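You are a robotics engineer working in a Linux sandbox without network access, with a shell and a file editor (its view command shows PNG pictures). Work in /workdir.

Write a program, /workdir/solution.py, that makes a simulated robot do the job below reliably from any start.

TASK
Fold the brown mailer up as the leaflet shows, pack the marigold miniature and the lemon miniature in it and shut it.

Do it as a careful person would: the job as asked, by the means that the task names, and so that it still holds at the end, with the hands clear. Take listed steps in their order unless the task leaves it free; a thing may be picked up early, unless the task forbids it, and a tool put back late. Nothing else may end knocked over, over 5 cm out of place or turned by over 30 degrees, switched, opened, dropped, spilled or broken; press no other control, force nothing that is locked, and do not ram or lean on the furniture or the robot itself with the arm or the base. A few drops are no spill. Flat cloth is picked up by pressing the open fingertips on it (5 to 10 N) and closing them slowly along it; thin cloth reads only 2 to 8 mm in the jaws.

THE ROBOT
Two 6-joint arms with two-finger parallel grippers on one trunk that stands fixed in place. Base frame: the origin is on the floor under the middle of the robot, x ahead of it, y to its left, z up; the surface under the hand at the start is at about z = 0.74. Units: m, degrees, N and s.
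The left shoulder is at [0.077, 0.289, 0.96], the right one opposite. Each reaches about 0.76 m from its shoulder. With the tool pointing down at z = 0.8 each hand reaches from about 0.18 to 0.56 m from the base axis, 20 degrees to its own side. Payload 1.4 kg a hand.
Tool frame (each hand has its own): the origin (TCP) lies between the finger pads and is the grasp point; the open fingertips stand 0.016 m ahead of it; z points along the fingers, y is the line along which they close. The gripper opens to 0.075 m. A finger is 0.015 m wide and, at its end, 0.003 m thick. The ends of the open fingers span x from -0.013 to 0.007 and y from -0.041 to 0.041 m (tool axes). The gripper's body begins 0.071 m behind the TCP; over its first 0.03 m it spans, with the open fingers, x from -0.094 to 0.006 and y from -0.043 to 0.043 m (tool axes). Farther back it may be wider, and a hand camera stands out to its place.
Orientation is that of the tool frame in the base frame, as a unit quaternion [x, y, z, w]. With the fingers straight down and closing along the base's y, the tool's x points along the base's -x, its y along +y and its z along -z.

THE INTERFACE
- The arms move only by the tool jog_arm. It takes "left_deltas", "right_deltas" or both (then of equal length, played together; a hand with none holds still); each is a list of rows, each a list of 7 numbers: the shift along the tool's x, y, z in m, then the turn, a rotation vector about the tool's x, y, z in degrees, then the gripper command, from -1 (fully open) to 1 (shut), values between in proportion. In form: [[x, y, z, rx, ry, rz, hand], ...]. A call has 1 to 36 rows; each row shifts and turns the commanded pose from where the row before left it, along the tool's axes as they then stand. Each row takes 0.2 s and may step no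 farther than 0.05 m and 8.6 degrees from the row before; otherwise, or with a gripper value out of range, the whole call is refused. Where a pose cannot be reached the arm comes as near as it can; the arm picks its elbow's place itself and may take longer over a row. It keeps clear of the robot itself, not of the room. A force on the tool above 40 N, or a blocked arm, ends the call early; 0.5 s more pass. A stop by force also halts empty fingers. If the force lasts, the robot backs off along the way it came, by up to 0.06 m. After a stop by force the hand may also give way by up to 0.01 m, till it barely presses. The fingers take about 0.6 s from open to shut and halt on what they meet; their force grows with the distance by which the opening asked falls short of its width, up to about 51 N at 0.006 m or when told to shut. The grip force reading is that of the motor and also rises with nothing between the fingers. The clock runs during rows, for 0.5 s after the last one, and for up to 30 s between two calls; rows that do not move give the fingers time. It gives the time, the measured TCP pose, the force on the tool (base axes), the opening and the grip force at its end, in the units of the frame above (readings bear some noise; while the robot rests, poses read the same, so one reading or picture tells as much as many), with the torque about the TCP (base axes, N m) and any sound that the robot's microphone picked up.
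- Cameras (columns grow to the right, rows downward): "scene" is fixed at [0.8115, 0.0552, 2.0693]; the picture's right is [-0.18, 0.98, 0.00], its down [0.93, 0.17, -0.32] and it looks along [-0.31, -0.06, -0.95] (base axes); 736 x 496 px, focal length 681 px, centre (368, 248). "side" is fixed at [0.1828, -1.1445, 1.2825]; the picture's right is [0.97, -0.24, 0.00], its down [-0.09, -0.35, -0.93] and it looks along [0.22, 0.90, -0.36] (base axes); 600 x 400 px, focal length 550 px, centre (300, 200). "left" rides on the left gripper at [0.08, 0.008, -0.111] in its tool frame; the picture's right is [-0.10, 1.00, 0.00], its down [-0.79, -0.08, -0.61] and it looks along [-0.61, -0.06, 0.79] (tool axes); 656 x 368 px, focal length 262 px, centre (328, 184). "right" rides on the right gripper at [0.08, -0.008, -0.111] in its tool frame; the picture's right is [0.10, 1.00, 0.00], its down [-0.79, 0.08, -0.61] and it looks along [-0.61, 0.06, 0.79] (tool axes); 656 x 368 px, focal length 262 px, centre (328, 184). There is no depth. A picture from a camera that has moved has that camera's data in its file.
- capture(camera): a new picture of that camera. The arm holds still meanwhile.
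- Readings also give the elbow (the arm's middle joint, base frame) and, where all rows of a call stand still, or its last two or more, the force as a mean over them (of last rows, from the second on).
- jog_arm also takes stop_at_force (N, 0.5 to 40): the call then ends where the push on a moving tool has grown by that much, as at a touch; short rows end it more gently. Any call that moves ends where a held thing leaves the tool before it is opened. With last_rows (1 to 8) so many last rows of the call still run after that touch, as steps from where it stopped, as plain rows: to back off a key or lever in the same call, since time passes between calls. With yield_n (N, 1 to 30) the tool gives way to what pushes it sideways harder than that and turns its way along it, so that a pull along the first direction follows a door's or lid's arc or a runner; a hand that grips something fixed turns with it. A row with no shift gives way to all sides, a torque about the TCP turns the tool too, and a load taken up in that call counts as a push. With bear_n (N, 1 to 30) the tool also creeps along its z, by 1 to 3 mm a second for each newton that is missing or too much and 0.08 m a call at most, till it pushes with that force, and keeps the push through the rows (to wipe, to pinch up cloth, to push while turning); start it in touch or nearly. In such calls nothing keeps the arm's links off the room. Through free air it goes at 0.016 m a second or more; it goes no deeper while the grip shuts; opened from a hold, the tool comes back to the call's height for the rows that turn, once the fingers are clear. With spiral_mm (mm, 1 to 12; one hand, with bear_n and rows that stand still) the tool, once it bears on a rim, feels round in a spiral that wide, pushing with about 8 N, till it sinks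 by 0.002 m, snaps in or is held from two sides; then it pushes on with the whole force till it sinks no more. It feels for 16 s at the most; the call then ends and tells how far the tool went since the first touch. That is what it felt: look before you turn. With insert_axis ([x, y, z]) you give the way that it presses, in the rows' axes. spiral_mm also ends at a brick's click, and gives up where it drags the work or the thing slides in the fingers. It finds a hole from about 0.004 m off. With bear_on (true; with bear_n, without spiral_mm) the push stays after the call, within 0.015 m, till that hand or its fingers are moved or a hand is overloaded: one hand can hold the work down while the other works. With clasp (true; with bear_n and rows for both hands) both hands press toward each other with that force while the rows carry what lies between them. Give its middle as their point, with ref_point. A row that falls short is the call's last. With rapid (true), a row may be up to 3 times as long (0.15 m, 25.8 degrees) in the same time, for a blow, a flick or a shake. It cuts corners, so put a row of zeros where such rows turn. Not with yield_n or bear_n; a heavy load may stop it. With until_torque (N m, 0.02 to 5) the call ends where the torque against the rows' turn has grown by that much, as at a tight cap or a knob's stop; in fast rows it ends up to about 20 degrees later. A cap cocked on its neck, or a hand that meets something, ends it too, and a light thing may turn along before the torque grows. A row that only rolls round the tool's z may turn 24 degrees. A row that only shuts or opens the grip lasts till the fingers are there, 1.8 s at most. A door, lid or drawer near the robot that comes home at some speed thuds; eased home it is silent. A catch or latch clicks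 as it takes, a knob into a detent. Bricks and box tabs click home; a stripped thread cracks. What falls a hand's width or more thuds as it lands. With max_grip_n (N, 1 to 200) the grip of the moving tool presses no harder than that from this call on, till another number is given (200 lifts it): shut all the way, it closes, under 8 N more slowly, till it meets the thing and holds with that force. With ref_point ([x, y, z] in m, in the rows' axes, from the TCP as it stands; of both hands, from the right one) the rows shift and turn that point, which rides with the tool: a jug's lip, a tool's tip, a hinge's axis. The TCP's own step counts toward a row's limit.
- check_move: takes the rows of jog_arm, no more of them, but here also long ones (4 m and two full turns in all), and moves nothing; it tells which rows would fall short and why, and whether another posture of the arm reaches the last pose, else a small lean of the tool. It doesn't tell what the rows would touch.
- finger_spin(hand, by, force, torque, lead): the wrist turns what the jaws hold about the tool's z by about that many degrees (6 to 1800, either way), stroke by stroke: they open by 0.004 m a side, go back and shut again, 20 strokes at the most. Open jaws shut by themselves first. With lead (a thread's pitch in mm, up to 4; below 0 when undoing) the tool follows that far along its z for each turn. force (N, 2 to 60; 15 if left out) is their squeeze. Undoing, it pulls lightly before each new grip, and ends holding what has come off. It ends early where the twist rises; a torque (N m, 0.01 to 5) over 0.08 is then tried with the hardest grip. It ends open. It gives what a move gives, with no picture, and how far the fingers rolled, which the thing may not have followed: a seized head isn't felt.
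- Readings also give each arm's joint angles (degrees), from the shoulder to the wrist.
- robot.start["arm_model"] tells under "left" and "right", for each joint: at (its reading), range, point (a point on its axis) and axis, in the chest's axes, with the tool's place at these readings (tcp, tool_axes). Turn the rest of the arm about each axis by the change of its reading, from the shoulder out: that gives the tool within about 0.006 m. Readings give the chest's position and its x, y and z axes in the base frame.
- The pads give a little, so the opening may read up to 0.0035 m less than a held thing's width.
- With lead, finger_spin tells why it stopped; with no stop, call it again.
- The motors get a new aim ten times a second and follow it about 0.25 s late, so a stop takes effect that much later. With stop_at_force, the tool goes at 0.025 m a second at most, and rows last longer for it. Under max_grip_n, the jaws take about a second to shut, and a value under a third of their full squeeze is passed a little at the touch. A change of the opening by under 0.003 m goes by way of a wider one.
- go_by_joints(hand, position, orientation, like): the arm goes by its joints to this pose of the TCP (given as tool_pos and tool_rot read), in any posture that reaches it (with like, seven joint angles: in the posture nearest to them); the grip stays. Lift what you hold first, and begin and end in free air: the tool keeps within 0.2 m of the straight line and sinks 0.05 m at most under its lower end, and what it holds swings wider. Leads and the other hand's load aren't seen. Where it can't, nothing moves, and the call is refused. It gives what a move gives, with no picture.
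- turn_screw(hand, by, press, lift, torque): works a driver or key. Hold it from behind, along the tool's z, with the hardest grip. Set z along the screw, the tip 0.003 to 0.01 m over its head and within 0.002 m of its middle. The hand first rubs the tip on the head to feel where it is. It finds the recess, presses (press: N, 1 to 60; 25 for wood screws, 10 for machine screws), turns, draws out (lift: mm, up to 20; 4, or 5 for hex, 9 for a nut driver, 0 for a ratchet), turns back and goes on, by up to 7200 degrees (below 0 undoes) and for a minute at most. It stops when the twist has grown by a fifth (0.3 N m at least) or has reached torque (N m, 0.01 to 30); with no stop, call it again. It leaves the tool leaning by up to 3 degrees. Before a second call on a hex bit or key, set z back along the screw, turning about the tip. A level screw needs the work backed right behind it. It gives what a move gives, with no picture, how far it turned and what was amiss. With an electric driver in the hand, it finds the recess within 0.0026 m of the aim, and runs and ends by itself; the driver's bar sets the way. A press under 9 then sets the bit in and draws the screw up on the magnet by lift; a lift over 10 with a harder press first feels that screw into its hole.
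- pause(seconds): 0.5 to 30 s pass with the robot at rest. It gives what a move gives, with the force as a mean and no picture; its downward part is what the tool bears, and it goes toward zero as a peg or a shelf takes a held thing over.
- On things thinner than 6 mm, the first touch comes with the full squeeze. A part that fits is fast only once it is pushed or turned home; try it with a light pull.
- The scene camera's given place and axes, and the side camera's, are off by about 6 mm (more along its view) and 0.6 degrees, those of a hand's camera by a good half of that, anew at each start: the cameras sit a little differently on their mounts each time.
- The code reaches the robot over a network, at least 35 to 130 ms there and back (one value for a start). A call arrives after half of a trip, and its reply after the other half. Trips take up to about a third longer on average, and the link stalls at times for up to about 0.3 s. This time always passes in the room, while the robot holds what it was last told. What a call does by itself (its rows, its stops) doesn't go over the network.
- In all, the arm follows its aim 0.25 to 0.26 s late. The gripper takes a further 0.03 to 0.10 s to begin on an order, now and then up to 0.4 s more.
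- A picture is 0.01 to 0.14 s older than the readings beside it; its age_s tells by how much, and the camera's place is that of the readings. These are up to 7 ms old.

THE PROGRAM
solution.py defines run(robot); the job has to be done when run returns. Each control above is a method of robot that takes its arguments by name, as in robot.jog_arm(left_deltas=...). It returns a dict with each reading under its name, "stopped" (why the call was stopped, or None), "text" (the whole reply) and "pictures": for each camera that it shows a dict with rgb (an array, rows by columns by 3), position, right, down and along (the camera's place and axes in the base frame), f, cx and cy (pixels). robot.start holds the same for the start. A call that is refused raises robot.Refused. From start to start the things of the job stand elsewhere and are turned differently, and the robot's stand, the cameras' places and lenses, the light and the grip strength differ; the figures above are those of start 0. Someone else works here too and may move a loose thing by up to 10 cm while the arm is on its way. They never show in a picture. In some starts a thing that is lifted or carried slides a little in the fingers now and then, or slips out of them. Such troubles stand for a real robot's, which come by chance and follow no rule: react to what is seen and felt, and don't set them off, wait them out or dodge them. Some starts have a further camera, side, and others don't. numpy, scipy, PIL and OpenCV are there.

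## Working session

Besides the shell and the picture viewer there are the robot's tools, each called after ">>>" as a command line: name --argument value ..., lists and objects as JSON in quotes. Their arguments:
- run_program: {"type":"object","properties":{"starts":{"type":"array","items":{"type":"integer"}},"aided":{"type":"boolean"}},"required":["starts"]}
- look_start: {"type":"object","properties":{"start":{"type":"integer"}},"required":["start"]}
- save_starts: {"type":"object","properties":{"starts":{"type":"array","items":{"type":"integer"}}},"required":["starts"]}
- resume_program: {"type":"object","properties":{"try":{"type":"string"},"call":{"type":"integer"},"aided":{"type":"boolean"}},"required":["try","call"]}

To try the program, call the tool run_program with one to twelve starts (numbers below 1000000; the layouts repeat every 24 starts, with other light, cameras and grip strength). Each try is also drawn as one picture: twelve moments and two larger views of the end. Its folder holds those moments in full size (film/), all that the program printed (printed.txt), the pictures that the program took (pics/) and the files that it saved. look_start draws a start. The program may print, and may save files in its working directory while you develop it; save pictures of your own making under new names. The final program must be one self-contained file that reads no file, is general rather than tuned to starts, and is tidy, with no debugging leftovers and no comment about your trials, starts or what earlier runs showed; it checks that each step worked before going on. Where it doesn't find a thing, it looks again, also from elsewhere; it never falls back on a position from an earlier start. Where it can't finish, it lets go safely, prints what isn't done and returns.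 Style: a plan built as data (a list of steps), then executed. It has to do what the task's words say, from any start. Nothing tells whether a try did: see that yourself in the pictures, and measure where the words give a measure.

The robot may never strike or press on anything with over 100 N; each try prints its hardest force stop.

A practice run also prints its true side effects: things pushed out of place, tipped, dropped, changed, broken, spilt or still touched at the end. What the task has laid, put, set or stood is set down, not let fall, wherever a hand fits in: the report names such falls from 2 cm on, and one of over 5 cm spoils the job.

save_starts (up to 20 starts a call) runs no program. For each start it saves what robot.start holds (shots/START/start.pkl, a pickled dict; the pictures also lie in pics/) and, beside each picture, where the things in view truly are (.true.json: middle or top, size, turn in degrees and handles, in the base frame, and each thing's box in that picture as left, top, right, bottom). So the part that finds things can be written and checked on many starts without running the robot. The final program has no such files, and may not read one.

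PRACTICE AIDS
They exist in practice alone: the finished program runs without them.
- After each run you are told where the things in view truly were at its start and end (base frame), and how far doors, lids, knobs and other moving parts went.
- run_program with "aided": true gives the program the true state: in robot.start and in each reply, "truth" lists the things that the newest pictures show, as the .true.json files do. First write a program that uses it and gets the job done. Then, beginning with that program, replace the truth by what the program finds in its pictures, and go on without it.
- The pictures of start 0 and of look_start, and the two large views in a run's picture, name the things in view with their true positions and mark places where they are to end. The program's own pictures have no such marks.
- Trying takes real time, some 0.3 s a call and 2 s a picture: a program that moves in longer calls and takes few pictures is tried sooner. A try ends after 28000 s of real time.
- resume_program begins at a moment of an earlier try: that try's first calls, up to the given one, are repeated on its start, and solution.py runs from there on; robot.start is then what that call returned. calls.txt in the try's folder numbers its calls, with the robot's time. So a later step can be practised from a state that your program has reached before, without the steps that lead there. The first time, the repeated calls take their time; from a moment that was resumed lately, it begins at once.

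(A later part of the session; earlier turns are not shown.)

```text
truly, parts that move: brown mailer left wall top turns from 90 (shut) to 0 (open) degrees: 0 at the start, -0.8 to 92.8 on the way, 86.4 at the end; brown mailer left inner wall turns from 90 (shut) to 0 (open) degrees: 0 at the start, 0 to 108 on the way, 93.2 at the end; brown mailer left outer wall turns from 90 (shut) to 0 (open) degrees: -0 at the start, -0.7 to 90.5 on the way, 89.5 at the end; brown mailer left back ear turns from 90 (shut) to 0 (open) degrees: 0 at the start, -2.7 to 151.9 on the way, 89.4 at the end; brown mailer left front ear turns from 90 (shut) to 0 (open) degrees: -0 at the start, -17 to 143.5 on the way, 89.4 at the end; brown mailer left lid wing turns from 90 (shut) to 0 (open) degrees: 0 at the start, -0.2 to 162.8 on the way, 88.5 at the end; brown mailer back wall turns from 90 (shut) to 0 (open) degrees: -0 at the start, -0.1 to 142.3 on the way, 83.9 at the end; brown mailer front wall turns from 90 (shut) to 0 (open) degrees: 0 at the start, -0.1 to 148.7 on the way, 84.4 at the end

start 130: the program ran to its end; ended at 969 s after 597 calls; force stops 0; side effects: none; picture: runs/081_start130/film.png
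truly, at the start (base frame, m): brown mailer middle [0.545, 0.13, 0.741], turned 33.0 degrees; marigold miniature middle [0.525, 0.399, 0.748], turned 131.0 degrees; brown mailer inside top [0.543, 0.134, 0.742], turned 33.0 degrees; lemon miniature middle [0.53, -0.328, 0.748], turned 91.0 degrees; brown mailer tuck flap middle [0.418, 0.33, 0.741], turned to -0.0 degrees (shut 90.0, open 0.0); brown mailer left lid wing middle [0.372, 0.212, 0.741], turned to 0.0 degrees (shut 90.0, open 0.0); brown mailer lid middle [0.459, 0.265, 0.741], turned to -0.0 degrees (shut 90.0, open 0.0); brown mailer right lid wing middle [0.545, 0.322, 0.741], turned to 0.0 degrees (shut 90.0, open 0.0)
truly, at the end (base frame, m): brown mailer left wall top middle [0.401, 0.091, 0.795], turned to 87.4 degrees (shut 90.0, open 0.0); brown mailer right wall top middle [0.426, -0.085, 0.795], turned to 87.1 degrees (shut 90.0, open 0.0); brown mailer right front ear middle [0.394, -0.089, 0.768], turned to 89.4 degrees (shut 90.0, open 0.0); brown mailer left front ear middle [0.369, 0.086, 0.768], turned to 89.4 degrees (shut 90.0, open 0.0); brown mailer left outer wall middle [0.401, 0.093, 0.768], turned to 89.5 degrees (shut 90.0, open 0.0); brown mailer left inner wall middle [0.401, 0.088, 0.769], turned to 92.6 degrees (shut 90.0, open 0.0); brown mailer right outer wall middle [0.426, -0.087, 0.768], turned to 89.4 degrees (shut 90.0, open 0.0); brown mailer left lid wing middle [0.408, 0.086, 0.773], turned to 88.0 degrees (shut 90.0, open 0.0); brown mailer right inner wall middle [0.426, -0.082, 0.769], turned to 92.1 degrees (shut 90.0, open 0.0); brown mailer right lid wing middle [0.431, -0.078, 0.773], turned to 88.9 degrees (shut 90.0, open 0.0); brown mailer right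 back ear middle [0.459, -0.08, 0.769], turned to 89.4 degrees (shut 90.0, open 0.0); brown mailer front wall middle [0.359, -0.005, 0.768], turned to 86.2 degrees (shut 90.0, open 0.0); brown mailer tuck flap middle [0.366, -0.004, 0.767], turned to 80.3 degrees (shut 90.0, open 0.0)
truly, parts that move: brown mailer tuck flap turns from 90 (shut) to 0 (open) degrees: -0 at the start, -0 to 109.6 on the way, 80.3 at the end; brown mailer left lid wing turns from 90 (shut) to 0 (open) degrees: 0 at the start, 0 to 166.8 on the way, 88 at the end; brown mailer lid turns from 90 (shut) to 0 (open) degrees: -0 at the start, -17.1 to 98.4 on the way, 98.3 at the end; brown mailer right lid wing turns from 90 (shut) to 0 (open) degrees: 0 at the start, 0 to 170.1 on the way, 88.9 at the end; brown mailer left back ear turns from 90 (shut) to 0 (open) degrees: 0 at the start, -10.6 to 150.9 on the way, 89.4 at the end; brown mailer back wall turns from 90 (shut) to 0 (open) degrees: -0 at the start, -0.1 to 143.6 on the way, 83.9 at the end; brown mailer right back ear turns from 90 (shut) to 0 (open) degrees: 0 at the start, -3 to 150.3 on the way, 89.4 at the end; brown mailer left outer wall turns from 90 (shut) to 0 (open) degrees: -0 at the start, -0.1 to 90.5 on the way, 89.5 at the end

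start 132: the program ran to its end; ended at 1034 s after 627 calls; force stops 0; side effects: none; picture: runs/081_start132/film.png
truly, at the start (base frame, m): brown mailer middle [0.456, -0.025, 0.741], turned -99.0 degrees; marigold miniature middle [0.505, 0.298, 0.748], turned 61.0 degrees; brown mailer inside top [0.46, -0.026, 0.742], turned -99.0 degrees; lemon miniature middle [0.582, -0.346, 0.748], turned -21.0 degrees; brown mailer right inner wall middle [0.428, -0.199, 0.741], turned to 0.0 degrees (shut 90.0, open 0.0); brown mailer right wall top middle [0.432, -0.17, 0.741], turned to 0.0 degrees (shut 90.0, open 0.0); brown mailer left inner wall middle [0.484, 0.149, 0.741], turned to 0.0 degrees (shut 90.0, open 0.0)
truly, at the end (base frame, m): brown mailer left wall top middle [0.422, 0.098, 0.795], turned to 86.0 degrees (shut 90.0, open 0.0); brown mailer left front ear middle [0.389, 0.098, 0.768], turned to 89.4 degrees (shut 90.0, open 0.0); brown mailer right wall top middle [0.421, -0.08, 0.795], turned to 87.9 degrees (shut 90.0, open 0.0); brown mailer right front ear middle [0.388, -0.079, 0.768], turned to 89.4 degrees (shut 90.0, open 0.0); brown mailer left outer wall middle [0.422, 0.1, 0.768], turned to 89.5 degrees (shut 90.0, open 0.0); brown mailer left inner wall middle [0.422, 0.095, 0.769], turned to 94.0 degrees (shut 90.0, open 0.0); brown mailer right outer wall middle [0.421, -0.082, 0.768], turned to 89.4 degrees (shut 90.0, open 0.0); brown mailer left lid wing middle [0.428, 0.092, 0.773], turned to 88.4 degrees (shut 90.0, open 0.0); brown mailer right inner wall middle [0.421, -0.077, 0.769], turned to 91.3 degrees (shut 90.0, open 0.0); brown mailer right lid wing middle [0.427, -0.074, 0.773],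 turned to 88.9 degrees (shut 90.0, open 0.0)
truly, parts that move: brown mailer right inner wall turns from 90 (shut) to 0 (open) degrees: 0 at the start, -0.1 to 95.6 on the way, 91.3 at the end; brown mailer right wall top turns from 90 (shut) to 0 (open) degrees: 0 at the start, 0 to 95 on the way, 87.9 at the end; brown mailer left inner wall turns from 90 (shut) to 0 (open) degrees: 0 at the start, 0 to 107 on the way, 94 at the end; brown mailer right front ear turns from 90 (shut) to 0 (open) degrees: -0 at the start, -18.8 to 147.9 on the way, 89.4 at the end; brown mailer right outer wall turns from 90 (shut) to 0 (open) degrees: -0 at the start, -0.1 to 90.4 on the way, 89.4 at the end; brown mailer left front ear turns from 90 (shut) to 0 (open) degrees: -0 at the start, -18.8 to 145.6 on the way, 89.4 at the end; brown mailer left wall top turns from 90 (shut) to 0 (open) degrees: 0 at the start, -0.7 to 95.3 on the way, 86 at the end; brown mailer right back ear turns from 90 (shut) to 0 (open) degrees: 0 at the start, -6.4 to 151.2 on the way, 89.4 at the end

start 133: the program ran to its end; ended at 1030 s after 614 calls; force stops 0; side effects: none; picture: runs/081_start133/film.png
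truly, at the start (base frame, m): brown mailer middle [0.488, 0.06, 0.741], turned -31.0 degrees; marigold miniature middle [0.413, 0.301, 0.748], turned -41.0 degrees; brown mailer inside top [0.49, 0.063, 0.742], turned -31.0 degrees; lemon miniature middle [0.463, -0.211, 0.748], turned 159.0 degrees; brown mailer left inner wall middle [0.338, 0.151, 0.741], turned to 0.0 degrees (shut 90.0, open 0.0); brown mailer left wall top middle [0.362, 0.136, 0.741], turned to 0.0 degrees (shut 90.0, open 0.0); brown mailer left outer wall middle [0.387, 0.121, 0.741], turned to -0.0 degrees (shut 90.0, open 0.0); brown mailer left front ear middle [0.352, 0.05, 0.741], turned to -0.0 degrees (shut 90.0, open 0.0); brown mailer left back ear middle [0.434, 0.185, 0.741], turned to 0.0 degrees (shut 90.0, open 0.0); brown mailer left lid wing middle [0.484, 0.251, 0.741], turned to 0.0 degrees (shut 90.0, open 0.0); brown mailer front wall middle [0.447, -0.009, 0.741], turned to 0.0 degrees (shut 90.0, open 0.0); brown mailer back wall middle [0.53, 0.129, 0.741], turned to -0.0 degrees (shut 90.0, open 0.0); brown mailer lid middle [0.571, 0.196, 0.741], turned to -0.0 degrees (shut 90.0, open 0.0); brown mailer tuck flap middle [0.611, 0.262, 0.741], turned to -0.0 degrees (shut 90.0, open 0.0); brown mailer right outer wall middle [0.589, -0.001, 0.741], turned to -0.0 degrees (shut 90.0, open 0.0); brown mailer right front ear middle [0.543, -0.066, 0.741], turned to -0.0 degrees (shut 90.0, open 0.0)
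truly, at the end (base frame, m): brown mailer middle [0.41, 0.007, 0.741], turned -86.0 degrees; brown mailer left wall top middle [0.404, 0.096, 0.795], turned to 88.2 degrees (shut 90.0, open 0.0); brown mailer left outer wall middle [0.403, 0.098, 0.768], turned to 89.5 degrees (shut 90.0, open 0.0); brown mailer right wall top middle [0.416, -0.081, 0.795], turned to 87.8 degrees (shut 90.0, open 0.0); brown mailer left inner wall middle [0.404, 0.093, 0.769], turned to 91.6 degrees (shut 90.0, open 0.0); brown mailer right front ear middle [0.384, -0.083, 0.768], turned to 89.4 degrees (shut 90.0, open 0.0); brown mailer left lid wing middle [0.41, 0.091, 0.773], turned to 88.3 degrees (shut 90.0, open 0.0); brown mailer right outer wall middle [0.416, -0.083, 0.768], turned to 89.4 degrees (shut 90.0, open 0.0); brown mailer right inner wall middle [0.416, -0.078, 0.769], turned to 91.4 degrees (shut 90.0, open 0.0); brown mailer right lid wing middle [0.422, -0.075, 0.773], turned to 88.9 degrees (shut 90.0, open 0.0); brown mailer lid middle [0.417, 0.008, 0.793], turned to 98.2 degrees (shut 90.0, open 0.0)
truly, parts that move: brown mailer left inner wall turns from 90 (shut) to 0 (open) degrees: 0 at the start, 0 to 107.6 on the way, 91.6 at the end; brown mailer left wall top turns from 90 (shut) to 0 (open) degrees: 0 at the start, -0.7 to 100.8 on the way, 88.2 at the end; brown mailer left outer wall turns from 90 (shut) to 0 (open) degrees: -0 at the start, -0.7 to 90.5 on the way, 89.5 at the end; brown mailer left front ear turns from 90 (shut) to 0 (open) degrees: -0 at the start, -19.1 to 145.2 on the way, 89.4 at the end; brown mailer left back ear turns from 90 (shut) to 0 (open) degrees: 0 at the start, -2.7 to 151.3 on the way, 89.4 at the end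; brown mailer left lid wing turns from 90 (shut) to 0 (open) degrees: 0 at the start, 0 to 168.3 on the way, 88.3 at the end; brown mailer front wall turns from 90 (shut) to 0 (open) degrees: 0 at the start, -0.1 to 149.5 on the way, 85.4 at the end; brown mailer back wall turns from 90 (shut) to 0 (open) degrees: -0 at the start, -0.1 to 142.5 on the way, 84 at the end

start 136: the program ran to its end; ended at 1095 s after 669 calls; force stops 0; side effects: none; picture: runs/081_start136/film.png
truly, at the start (base frame, m): brown mailer middle [0.485, 0.084, 0.741], turned 14.0 degrees; marigold miniature middle [0.551, 0.456, 0.748], turned 65.0 degrees; brown mailer inside top [0.484, 0.088, 0.742], turned 14.0 degrees; lemon miniature middle [0.546, -0.133, 0.748], turned -178.0 degrees; brown mailer tuck flap middle [0.429, 0.314, 0.741], turned to -0.0 degrees (shut 90.0, open 0.0); brown mailer left lid wing middle [0.347, 0.217, 0.741], turned to 0.0 degrees (shut 90.0, open 0.0); brown mailer lid middle [0.447, 0.24, 0.741], turned to -0.0 degrees (shut 90.0, open 0.0)
truly, at the end (base frame, m): brown mailer left wall top middle [0.402, 0.096, 0.795], turned to 88.2 degrees (shut 90.0, open 0.0); brown mailer left front ear middle [0.37, 0.093, 0.768], turned to 89.4 degrees (shut 90.0, open 0.0); brown mailer right wall top middle [0.42, -0.08, 0.795], turned to 88.2 degrees (shut 90.0, open 0.0); brown mailer left outer wall middle [0.401, 0.099, 0.768], turned to 89.5 degrees (shut 90.0, open 0.0); brown mailer right front ear middle [0.388, -0.083, 0.768], turned to 89.4 degrees (shut 90.0, open 0.0); brown mailer left inner wall middle [0.402, 0.094, 0.769], turned to 91.7 degrees (shut 90.0, open 0.0); brown mailer left lid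 wing middle [0.408, 0.091, 0.773], turned to 88.6 degrees (shut 90.0, open 0.0); brown mailer right outer wall middle [0.421, -0.082, 0.768], turned to 89.4 degrees (shut 90.0, open 0.0); brown mailer right inner wall middle [0.42, -0.077, 0.769], turned to 91.1 degrees (shut 90.0, open 0.0); brown mailer right lid wing middle [0.426, -0.074, 0.773], turned to 88.9 degrees (shut 90.0, open 0.0); brown mailer right back ear middle [0.453, -0.076, 0.769], turned to 89.4 degrees (shut 90.0, open 0.0)
truly, parts that move: brown mailer tuck flap turns from 90 (shut) to 0 (open) degrees: -0 at the start, -1 to 111.9 on the way, 80.4 at the end; brown mailer left lid wing turns from 90 (shut) to 0 (open) degrees: 0 at the start, -0.1 to 172 on the way, 88.6 at the end; brown mailer lid turns from 90 (shut) to 0 (open) degrees: -0 at the start, -17.1 to 98.4 on the way, 98.3 at the end; brown mailer left back ear turns from 90 (shut) to 0 (open) degrees: 0 at the start, -11.4 to 153.1 on the way, 89.4 at the end; brown mailer right lid wing turns from 90 (shut) to 0 (open) degrees: 0 at the start, 0 to 164 on the way, 88.9 at the end; brown mailer back wall turns from 90 (shut) to 0 (open) degrees: -0 at the start, -0.1 to 143.3 on the way, 84 at the end; brown mailer left outer wall turns from 90 (shut) to 0 (open) degrees: -0 at the start, -0.2 to 90.5 on the way, 89.5 at the end; brown mailer right back ear turns from 90 (shut) to 0 (open) degrees: 0 at the start, -2.9 to 149.1 on the way, 89.4 at the end
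Trouble in trying to fold the back wall: the finger did not meet the flap's edge
Trouble in trying to roll and lock the right wall: the finger did not meet the flap's edge

start 138: the program ran to its end; ended at 1172 s after 719 calls; force stops 0; side effects: none; picture: runs/081_start138/film.png
truly, at the start (base frame, m): brown mailer middle [0.392, 0.077, 0.741], turned -71.0 degrees; marigold miniature middle [0.538, 0.344, 0.748], turned 82.0 degrees; brown mailer inside top [0.396, 0.078, 0.742], turned -71.0 degrees; lemon miniature middle [0.5, -0.182, 0.748], turned -153.0 degrees; brown mailer left inner wall middle [0.334, 0.243, 0.741], turned to 0.0 degrees (shut 90.0, open 0.0); brown mailer left wall top middle [0.344, 0.216, 0.741], turned to 0.0 degrees (shut 90.0, open 0.0); brown mailer left outer wall middle [0.353, 0.188, 0.741], turned to -0.0 degrees (shut 90.0, open 0.0); brown mailer right inner wall middle [0.45, -0.089, 0.741], turned to 0.0 degrees (shut 90.0, open 0.0); brown mailer right front ear middle [0.355, -0.055, 0.741], turned to -0.0 degrees (shut 90.0, open 0.0); brown mailer left front ear middle [0.281, 0.156, 0.741], turned to -0.0 degrees (shut 90.0, open 0.0); brown mailer left back ear middle [0.43, 0.208, 0.741], turned to 0.0 degrees (shut 90.0, open 0.0); brown mailer right wall top middle [0.441, -0.062, 0.741], turned to 0.0 degrees (shut 90.0, open 0.0)
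truly, at the end (base frame, m): brown mailer right wall top middle [0.375, -0.1, 0.795], turned to 87.4 degrees (shut 90.0, open 0.0); brown mailer right front ear middle [0.343, -0.108, 0.768], turned to 89.4 degrees (shut 90.0, open 0.0); brown mailer right outer wall middle [0.375, -0.102, 0.768], turned to 89.5 degrees (shut 90.0, open 0.0); brown mailer right inner wall middle [0.374, -0.097, 0.769], turned to 91.8 degrees (shut 90.0, open 0.0); brown mailer right lid wing middle [0.374, -0.094, 0.773], turned to 88.9 degrees (shut 90.0, open 0.0); brown mailer left wall top middle [0.331, 0.072, 0.795], turned to 85.9 degrees (shut 90.0, open 0.0); brown mailer left outer wall middle [0.33, 0.074, 0.768], turned to 89.5 degrees (shut 90.0, open 0.0); brown mailer left inner wall middle [0.332, 0.069, 0.769], turned to 93.6 degrees (shut 90.0, open 0.0); brown mailer left lid wing middle [0.333, 0.067, 0.773], turned to 88.7 degrees (shut 90.0, open 0.0); brown mailer front wall middle [0.299, -0.028, 0.768], turned to 84.8 degrees (shut 90.0, open 0.0); brown mailer tuck flap middle [0.303, -0.026, 0.767], turned to 86.3 degrees (shut 90.0, open 0.0); brown mailer lid middle [0.355, -0.013, 0.793], turned to 92.9 degrees (shut 90.0, open 0.0)
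truly, parts that move: brown mailer left inner wall turns from 90 (shut) to 0 (open) degrees: 0 at the start, 0 to 107.6 on the way, 93.6 at the end; brown mailer left wall top turns from 90 (shut) to 0 (open) degrees: 0 at the start, -0.6 to 97.7 on the way, 85.9 at the end; brown mailer left outer wall turns from 90 (shut) to 0 (open) degrees: -0 at the start, -0.4 to 90.5 on the way, 89.5 at the end; brown mailer right inner wall turns from 90 (shut) to 0 (open) degrees: 0 at the start, 0 to 107.6 on the way, 91.8 at the end; brown mailer right front ear turns from 90 (shut) to 0 (open) degrees: -0 at the start, -14.8 to 146.7 on the way, 89.4 at the end; brown mailer left front ear turns from 90 (shut) to 0 (open) degrees: -0 at the start, -14.8 to 145.9 on the way, 89.4 at the end; brown mailer left back ear turns from 90 (shut) to 0 (open) degrees: 0 at the start, -3.5 to 155.1 on the way, 89.5 at the end; brown mailer right wall top turns from 90 (shut) to 0 (open) degrees: 0 at the start, 0 to 96.6 on the way, 87.4 at the end
Trouble in trying to pack the lemon miniature: the jaws do not hold the miniature
Trouble in trying to fold the tuck flap: a pose was out of reach
Trouble in trying to shut the lid: the lid crease stands at 28 degrees

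start 139: the program ran to its end; ended at 1185 s after 723 calls; force stops 0; side effects: none; picture: runs/081_start139/film.png
truly, at the start (base frame, m): brown mailer middle [0.451, 0.051, 0.741], turned -64.0 degrees; marigold miniature middle [0.521, 0.352, 0.748], turned -50.0 degrees; brown mailer inside top [0.454, 0.053, 0.742], turned -64.0 degrees; lemon miniature middle [0.446, -0.192, 0.748], turned 53.0 degrees; brown mailer front wall middle [0.379, 0.016, 0.741], turned to 0.0 degrees (shut 90.0, open 0.0); brown mailer right front ear middle [0.429, -0.084, 0.741], turned to -0.0 degrees (shut 90.0, open 0.0); brown mailer left front ear middle [0.331, 0.117, 0.741], turned to -0.0 degrees (shut 90.0, open 0.0); brown mailer right outer wall middle [0.502, -0.055, 0.741], turned to -0.0 degrees (shut 90.0, open 0.0); brown mailer left outer wall middle [0.399, 0.157, 0.741], turned to -0.0 degrees (shut 90.0, open 0.0); brown mailer right wall top middle [0.515, -0.082, 0.741], turned to 0.0 degrees (shut 90.0, open 0.0); brown mailer left wall top middle [0.386, 0.183, 0.741], turned to 0.0 degrees (shut 90.0, open 0.0); brown mailer right inner wall middle [0.528, -0.108, 0.741], turned to 0.0 degrees (shut 90.0, open 0.0); brown mailer left inner wall middle [0.374, 0.209, 0.741], turned to 0.0 degrees (shut 90.0, open 0.0); brown mailer back wall middle [0.523, 0.086, 0.741], turned to -0.0 degrees (shut 90.0, open 0.0); brown mailer right back ear middle [0.571, -0.015, 0.741], turned to 0.0 degrees (shut 90.0, open 0.0); brown mailer left back ear middle [0.473, 0.186, 0.741], turned to 0.0 degrees (shut 90.0, open 0.0)
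truly, at the end (base frame, m): brown mailer middle [0.419, -0.005, 0.741], turned -90.0 degrees; marigold miniature middle [0.422, 0.031, 0.75], turned -89.0 degrees; brown mailer inside top [0.423, -0.005, 0.742], turned -90.0 degrees; lemon miniature middle [0.417, -0.039, 0.75], turned 88.0 degrees; brown mailer right wall top middle [0.418, -0.094, 0.795], turned to 87.1 degrees (shut 90.0, open 0.0); brown mailer right lid wing middle [0.468, -0.089, 0.851], turned to 87.3 degrees (shut 90.0, open 0.0); brown mailer left wall top middle [0.419, 0.084, 0.795], turned to 85.4 degrees (shut 90.0, open 0.0); brown mailer right front ear middle [0.386, -0.094, 0.768], turned to 89.4 degrees (shut 90.0, open 0.0); brown mailer left lid wing middle [0.469, 0.078, 0.851], turned to 87.3 degrees (shut 90.0, open 0.0); brown mailer left front ear middle [0.387, 0.084, 0.768], turned to 89.4 degrees (shut 90.0, open 0.0); brown mailer right outer wall middle [0.418, -0.096, 0.768], turned to 89.4 degrees (shut 90.0, open 0.0); brown mailer right inner wall middle [0.418, -0.091, 0.769], turned to 92.1 degrees (shut 90.0, open 0.0); brown mailer left outer wall middle [0.419, 0.086, 0.768], turned to 89.5 degrees (shut 90.0, open 0.0); brown mailer left inner wall middle [0.419, 0.081, 0.769], turned to 95.1 degrees (shut 90.0, open 0.0); brown mailer right back ear middle [0.451, -0.094, 0.769], turned to 89.4 degrees (shut 90.0, open 0.0); brown mailer left back ear middle [0.452, 0.083, 0.769], turned to 89.4 degrees (shut 90.0, open 0.0)
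truly, parts that move: brown mailer front wall turns from 90 (shut) to 0 (open) degrees: 0 at the start, -0.8 to 148.7 on the way, 85.5 at the end; brown mailer right front ear turns from 90 (shut) to 0 (open) degrees: -0 at the start, -17.1 to 143.9 on the way, 89.4 at the end; brown mailer left front ear turns from 90 (shut) to 0 (open) degrees: -0 at the start, -17.1 to 146.7 on the way, 89.4 at the end; brown mailer right outer wall turns from 90 (shut) to 0 (open) degrees: -0 at the start, -0.6 to 90.6 on the way, 89.4 at the end; brown mailer left outer wall turns from 90 (shut) to 0 (open) degrees: -0 at the start, -0.3 to 90.5 on the way, 89.5 at the end; brown mailer right wall top turns from 90 (shut) to 0 (open) degrees: 0 at the start, -0.1 to 94.6 on the way, 87.1 at the end; brown mailer left wall top turns from 90 (shut) to 0 (open) degrees: 0 at the start, -0.6 to 101.8 on the way, 85.4 at the end; brown mailer right inner wall turns from 90 (shut) to 0 (open) degrees: 0 at the start, 0 to 107.4 on the way, 92.1 at the end
Trouble in trying to roll and lock the right wall: the finger did not meet the flap's edge
Trouble in trying to roll and lock the right wall: the finger did not meet the flap's edge
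Trouble in trying to fold the tuck flap: a pose was out of reach
Trouble in trying to fold the tuck flap: a pose was out of reach
Trouble in trying to fold the tuck flap: a pose was out of reach
Trouble in trying to fold the tuck flap: a pose was out of reach
Not done: fold the tuck flap; fold the lid forward; shut the lid
```

```bash
cd /workdir; python off/ends.py 081; cat src/7_lid.py; grep -n "def face_mailer" -A32 src/5_fold.py; tail -75 runs/081_start139/calls.txt | tr '\n' ';' | sed 's/ s / /g'
```

```text
# ---------------------------------------------------------------- the lid

BEHIND_THE_BOX = At(22, 57, 15, (55, 5, -90))
ROUND_THE_BOX = (At(190, -10, 90, (40, -10, -100)), At(165, 82, 40, (48, -8, -90)), BEHIND_THE_BOX._replace(v=82))
ABOVE_THE_BOX = At(170, -10, 200, (25, -10, -30), 64)
TUCKED, SHUT = 151, 174    # degrees from lying open; with its flap outside the box the lid springs back farther


class Ridge:
    """Poses of an open hand over the lid, its front jaw on the tuck flap and its rear one toward the lid."""

    def __init__(self, hand, back, from_crease):
        self.hand, self.from_crease = hand, from_crease
        self.lid = Flap((-15, 53.5 + 54.1 * cos_sin(back)[0]), (0, 1), 54.7)

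    def on_tuck(self, angle, bend):
        along, onward = self.lid.directions(angle + bend)
        return self.lid.hinge + 104.5 * self.lid.directions(angle)[0] + self.from_crease * along - 0.75 * onward

    def on_lid(self, angle):
        along, onward = self.lid.directions(angle)
        return self.lid.hinge + 64 * along - 0.75 * onward

    def by_tip(self, tip, side, tilt, gap, push=(0, 0, 0)):
        return self.hand.swung(At(*tip + vec(0, side * gap / 2, 2.5), (28, 0, 0), gap, push=push), tip, (tilt, 0, 0))

    def pressing(self, angle, bend, force, weight=0, tilt=None, gap=64):
        tilt = np.interp(angle, (90, 124, 134, 146), (14, 2, -2, 2)) if tilt is None else tilt
        push = force * self.lid.directions(angle + bend)[1] + weight * self.lid.directions(angle)[1]
        return self.by_tip(self.on_tuck(angle, bend), 1, tilt, gap, push)

    def astride(self, angle, bend, *forces):
        span = self.on_lid(angle) - self.on_tuck(angle, bend)
        return self.pressing(angle, bend, *forces, tilt=np.degrees(np.arctan2(span[2], span[1])), gap=np.linalg.norm(span) + 2)

    def press_down(self, angle, bend, rows):
        """Meet the tuck flap where it stands and push the lid down by it, through rows of angle, bend and force."""
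        touch = self.pressing(angle, bend, 0)
        self.hand.go(ABOVE_THE_BOX, touch._replace(position=touch.position + 0.04 * UP), step=0.03)
        self.hand.settle()
        self.hand.go(touch, step=SLOW)
        rows = [(angle + 3, *rows[0][1:]), *(row for row in rows if row[0] > angle + 8)]
        self.hand.go(*(self.pressing(*row) for row in rows), step=0.006)


class Shutter(Packer):
    @property
    def lid_angle(self):
        return self.mailer["back"] + self.mailer["lid"]

    def lid(self):
        return Flap((0, 53.5 + 54.1 * cos_sin(self.mailer["back"])[0]), (0, 1), 54.7)

    def crease_tuck(self, hand):
        """Pinch the tuck flap from the side and twist it about its crease."""
        lid, standing = self.lid(), self.lid_angle

        def holding(angle, bend, gap=0, back=0, force=0):
            crease = lid.hinge + 104.5 * lid.directions(angle)[0]
            pinch = At(*crease + vec(40 + 0.55 * back, 0, 23 + 0.85 * back), (32, 0, 0), gap, push=(0, force, 0))
            return hand.swung(pinch, crease, (angle + bend - 90, 0, 0))

        hand.go(At(170, -10, 200, (25, -10, -30), 44), holding(standing, 14, 44, 48), step=0.03)
        hand.settle()
        hand.go(holding(standing, 14, 44), step=0.012)
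        hand.grip(0)
        hand.go(*(holding(np.interp(bend, (20, 103), (standing, 68)), bend, force=2) for bend in np.linspace(20, 103, 9)), turn=5)
        self.link.wait(4)
        hand.go(*(holding(angle, bend) for angle, bend in ((80, 85), (86, 70), (92, 55))))
        hand.grip(30)
        hand.go(holding(92, 55, 30, 50), At(170, -10, 170, (35, -10, -60), 30), step=0.03)

    def wing_root(self, height):
        lid = self.lid()
        return lid.hinge + height * lid.directions(self.lid_angle)[0] + vec(82.4, 0, 0)

    def twist_wing(self, hand):
        """Pinch a wing and twist it about its crease."""
        root = self.wing_root(58)

        def holding(bend, gap=0, back=0):
            return hand.swung(At(*root + vec(20 + back, 0, 0.5 * back), (46, 0, 0), gap), root, (0, 0, -bend))

        hand.go(At(200, -10, 140, (35, -10, -40), 44), holding(0, 44, 60), step=0.03)
        hand.settle()
        hand.go(holding(0, 44), step=0.012)
        hand.grip(0)
        hand.go(*(holding(bend) for bend in range(15, 121, 15)))
        self.link.wait(3)
        hand.go(*(holding(bend) for bend in (105, 90, 75)), turn=7)
        hand.grip(30)
        hand.go(holding(75, 30, 50))

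    def squeeze_wing(self, hand):
        """Slide the jaws over a wing and the lid and squeeze the two together; the wing springs back to square."""
        root = self.wing_root(62)

        def astride(u, front, gap, force=0):
            return At(*root + vec(u, gap / 2 - front, 0), (58, 0, 0), gap, push=(-force, 0, 0))

        hand.go(At(170, -20, 135, (45, -12, -35), 46), astride(45, 32, 46), step=0.025)
        hand.settle()
        hand.go(astride(15, 32, 46), astride(0, 33, 46, 2), astride(-20, 31, 42, 2), astride(-38, 27, 36, 1), step=0.006)
        hand.go(*(astride(-40, gap - 3, gap) for gap in (28, 22, 16, 13)))
        hand.go(*(astride(-40, gap - 8, gap) for gap in (20, 32, 44, 56, 68)))
        hand.go(astride(-40, 60, 68), astride(30, 60, 68), At(190, -30, 130, (35, -12, -50), 68))

    def block(self, hand):
        """Stand a finger on the table against the back wall, so that the box cannot slide away."""
        place = BEHIND_THE_BOX
        hand.go(*ROUND_THE_BOX, step=0.025)
        hand.settle()
        hand.go(place, step=SLOW)
        hand.hold_down(place.u, place.v, place.lean, force=13)

    def unblock(self, hand):
        hand.go(hand.held, BEHIND_THE_BOX._replace(v=70, z=8), step=SLOW)
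        hand.go(*ROUND_THE_BOX[::-1])

    def crease_lid(self, hand):
        ridge = Ridge(hand, self.mailer["back"], 20)
        ridge.press_down(self.lid_angle, self.mailer["tuck"], ((100, 82, 1), (115, 80, 1), (133, 74, 1)))
        self.link.wait(5)
        hand.go(ridge.pressing(122, 62, 1), ridge.pressing(108, 50, 0), ridge.pressing(100, 35, 0), step=0.012)
        hand.go(ABOVE_THE_BOX._replace(u=30, z=215), ABOVE_THE_BOX, step=0.03)
        self.mailer["lid"] = 25

    def tuck_in(self, hand):
        """Bring the lid down by the tuck flap, squeeze that past square and lower it in behind the front wall.
        The rear jaw keeps the lid down while the front one lets go."""
        ridge = Ridge(hand, self.mailer["back"], 36)
        ridge.press_down(self.lid_angle, self.mailer["tuck"], ((112, 58, 1), (124, 61, 1.5), (136, 68, 2)))
        hand.go(*(ridge.astride(*row) for row in ((142, 78, 2.5), (145, 90, 3.5), (147, 100, 4), (148, 110, 4), (149, 114, 3))), step=0.003)
        ridge.from_crease = 33
        hand.go(*(ridge.astride(angle, 114, 1.5, 2) for angle in (153, 158, 163)), step=0.004)
        hand.go(*(ridge.by_tip(ridge.on_lid(angle), -1, tilt, gap, (0, 0, -3)) for angle, tilt, gap in
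                  ((165, 22, 44), (167, 16, 48), (169, 10, 54), (170, 5, 61), (171, 1, 68), (177, 0, 68))), step=0.003)
        self.link.wait(3)
        hand.go(ridge.by_tip(ridge.on_lid(171), -1, 1, 68), ridge.by_tip(ridge.on_lid(171) + 40 * UP, -1, 1, 68), step=SLOW)
        hand.go(At(0, -20, 190, (28, -12, 0), 68), ABOVE_THE_BOX)
        self.mailer.update(lid=168 - self.mailer["back"], tuck=90)

    def press_lid(self, hand):
        """Press the lid home with a fingertip near its front edge."""
        lean = (6, -8, -30)
        hand.go(At(120, -20, 170, (15, -10, -30)), At(0, -28, 130, lean), At(0, -28, 105, lean), step=0.03)
        hand.settle()
        hand.go(At(0, -30, 75, lean), At(0, -33, 56, lean, push=(0, 0, -4)), step=CREEP)
        hand.go(At(0, -34, 54, lean, push=(0, 0, -10)), step=CREEP)
        self.link.wait(6)
        hand.go(At(0, -34, 56, lean), At(0, -34, 80, lean), step=CREEP)
        hand.go(At(0, -30, 150, lean), At(170, -10, 170, (25, -10, -30)))

    def fold_wing(self, side):
        hand, wing = getattr(self, side), f"{side} wing"
        with self.held(self.other(hand), self.pinch_wall, self.leave_wall, "back", "lid", wing):
            if self.mailer[wing] < 45:
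                self.twist_wing(hand)
                self.stand_by(hand)
                self.look("back", "lid", wing)
                self.require(wing, 45)
            if self.mailer[wing] < 80:
                self.squeeze_wing(hand)
        self.face_mailer("back", "lid", wing)
        self.require(wing, 80, 110)

    def fold_tuck(self):
        with self.held(self.left, self.pinch_wall, self.leave_wall, "back", "lid", "tuck"):
            self.crease_tuck(self.right)
        self.face_mailer("back", "lid", "tuck", within=0.018)
        self.require("tuck", 40)

    def fold_lid(self):
        with self.held(self.left, self.block, self.unblock, "back", "lid", "tuck"):
            self.crease_lid(self.right)
        self.stand_by()
        self.look("lid", "tuck")
        self.require("lid", 98 - self.mailer["back"])

    def shut_lid(self):
        mailer = self.mailer
        if self.lid_angle < TUCKED:
            with self.held(self.left, self.block, self.unblock, "back", "lid", "tuck"):
                self.tuck_in(self.right)
            self.stand_by()
            self.look("lid")
            self.require("lid", TUCKED - mailer["back"])
        self.press_lid(self.right)
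        self.stand_by()
        self.link.wait(5)
        self.look("lid")
        self.require("lid", SHUT - mailer["back"])
229:    def face_mailer(self, *creases, within=0.025):
230-        """Stand by and look; if the mailer has strayed, fetch it back, by a locked wall once it has one."""
231-        self.stand_by()
232-        self.look(*creases)
233-        if not self.mailer.near(HOME, within, 8):
234-            (self.fetch_by_side if self.locked else self.fetch_by_front)()
235-            self.look("front", *creases)
236-
237-    def stand_up(self):
238-        if self.mailer["lying"]:
239-            self.tip_back()
240-        self.face_mailer("back", "lid", "front", within=0.012)
241-        self.require("back", 60)
242-
243-    def hold_flap(self, hand):
244-        hand.go(At(200, -20, 100, *ON_FLAP[2:]), At(*ON_FLAP[:2], 35, *ON_FLAP[2:]), step=FAST)
245-        hand.hold_down(*ON_FLAP, force=20)
246-
247-    def leave_flap(self, hand):
248-        hand.ease_off()
249-        hand.go(At(200, -20, 100, *ON_FLAP[2:]), At(200, -30, 100, (25, -10, -60)))
250-
251-    def hold_inside(self, hand):
252-        lean = INSIDE[2]
253-        hand.go(At(170, -30, 100, lean), At(42, -28, 80, lean), At(42, -14, 22, lean), step=0.025)
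254-        hand.hold_down(*INSIDE)
255-
256-    def leave_inside(self, hand):
257-        lean = INSIDE[2]
258-        hand.ease_off()
259-        hand.go(At(42, -14, 22, lean), At(42, -28, 80, lean), At(170, -30, 100, lean))
260-
261-    def crease_front(self, hand):
649 1066.2 jog_arm;650 1067.6 jog_arm;651 1069.2 jog_arm;652 1070.1 jog_arm;653 1071.7 jog_arm;654 1071.8 capture;655 1072.0 capture;656 1072.1 capture;657 1072.2 capture;658 1076.1 jog_arm;659 1076.2 capture;660 1076.3 capture;661 1076.5 capture;662 1076.6 capture;663 1080.3 jog_arm;664 1081.8 jog_arm;665 1083.4 jog_arm;666 1084.3 jog_arm;667 1084.5 capture;668 1084.7 capture;669 1084.8 capture;670 1090.0 jog_arm;671 1091.4 jog_arm;672 1093.1 jog_arm;673 1097.3 jog_arm;674 1101.9 pause;675 1103.2 jog_arm;676 1104.6 jog_arm;677 1107.0 jog_arm;678 1113.1 jog_arm;679 1114.0 jog_arm;680 1115.6 jog_arm;681 1117.8 jog_arm;682 1119.3 jog_arm;683 1121.7 jog_arm;684 1123.5 jog_arm;685 1125.0 jog_arm;686 1125.8 jog_arm;687 1126.6 jog_arm;688 1128.2 jog_arm;689 1128.4 capture;690 1128.5 capture;691 1128.7 capture;692 1128.8 capture;693 1132.5 jog_arm;694 1132.6 capture;695 1132.8 capture;696 1132.9 capture;697 1133.1 capture;698 1136.9 jog_arm;699 1138.3 jog_arm;700 1139.9 jog_arm;701 1140.7 jog_arm;702 1140.8 capture;703 1141.0 capture;704 1141.1 capture;705 1146.2 jog_arm;706 1147.6 jog_arm;707 1149.4 jog_arm;708 1153.7 jog_arm;709 1158.3 pause;710 1159.5 jog_arm;711 1161.0 jog_arm;712 1163.4 jog_arm;713 1169.2 jog_arm;714 1170.1 jog_arm;715 1171.7 jog_arm;716 1173.9 jog_arm;717 1175.4 jog_arm;718 1177.8 jog_arm;719 1179.7 jog_arm;720 1181.1 jog_arm;721 1181.9 jog_arm;722 1182.7 jog_arm;723 1184.6 jog_arm;
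```

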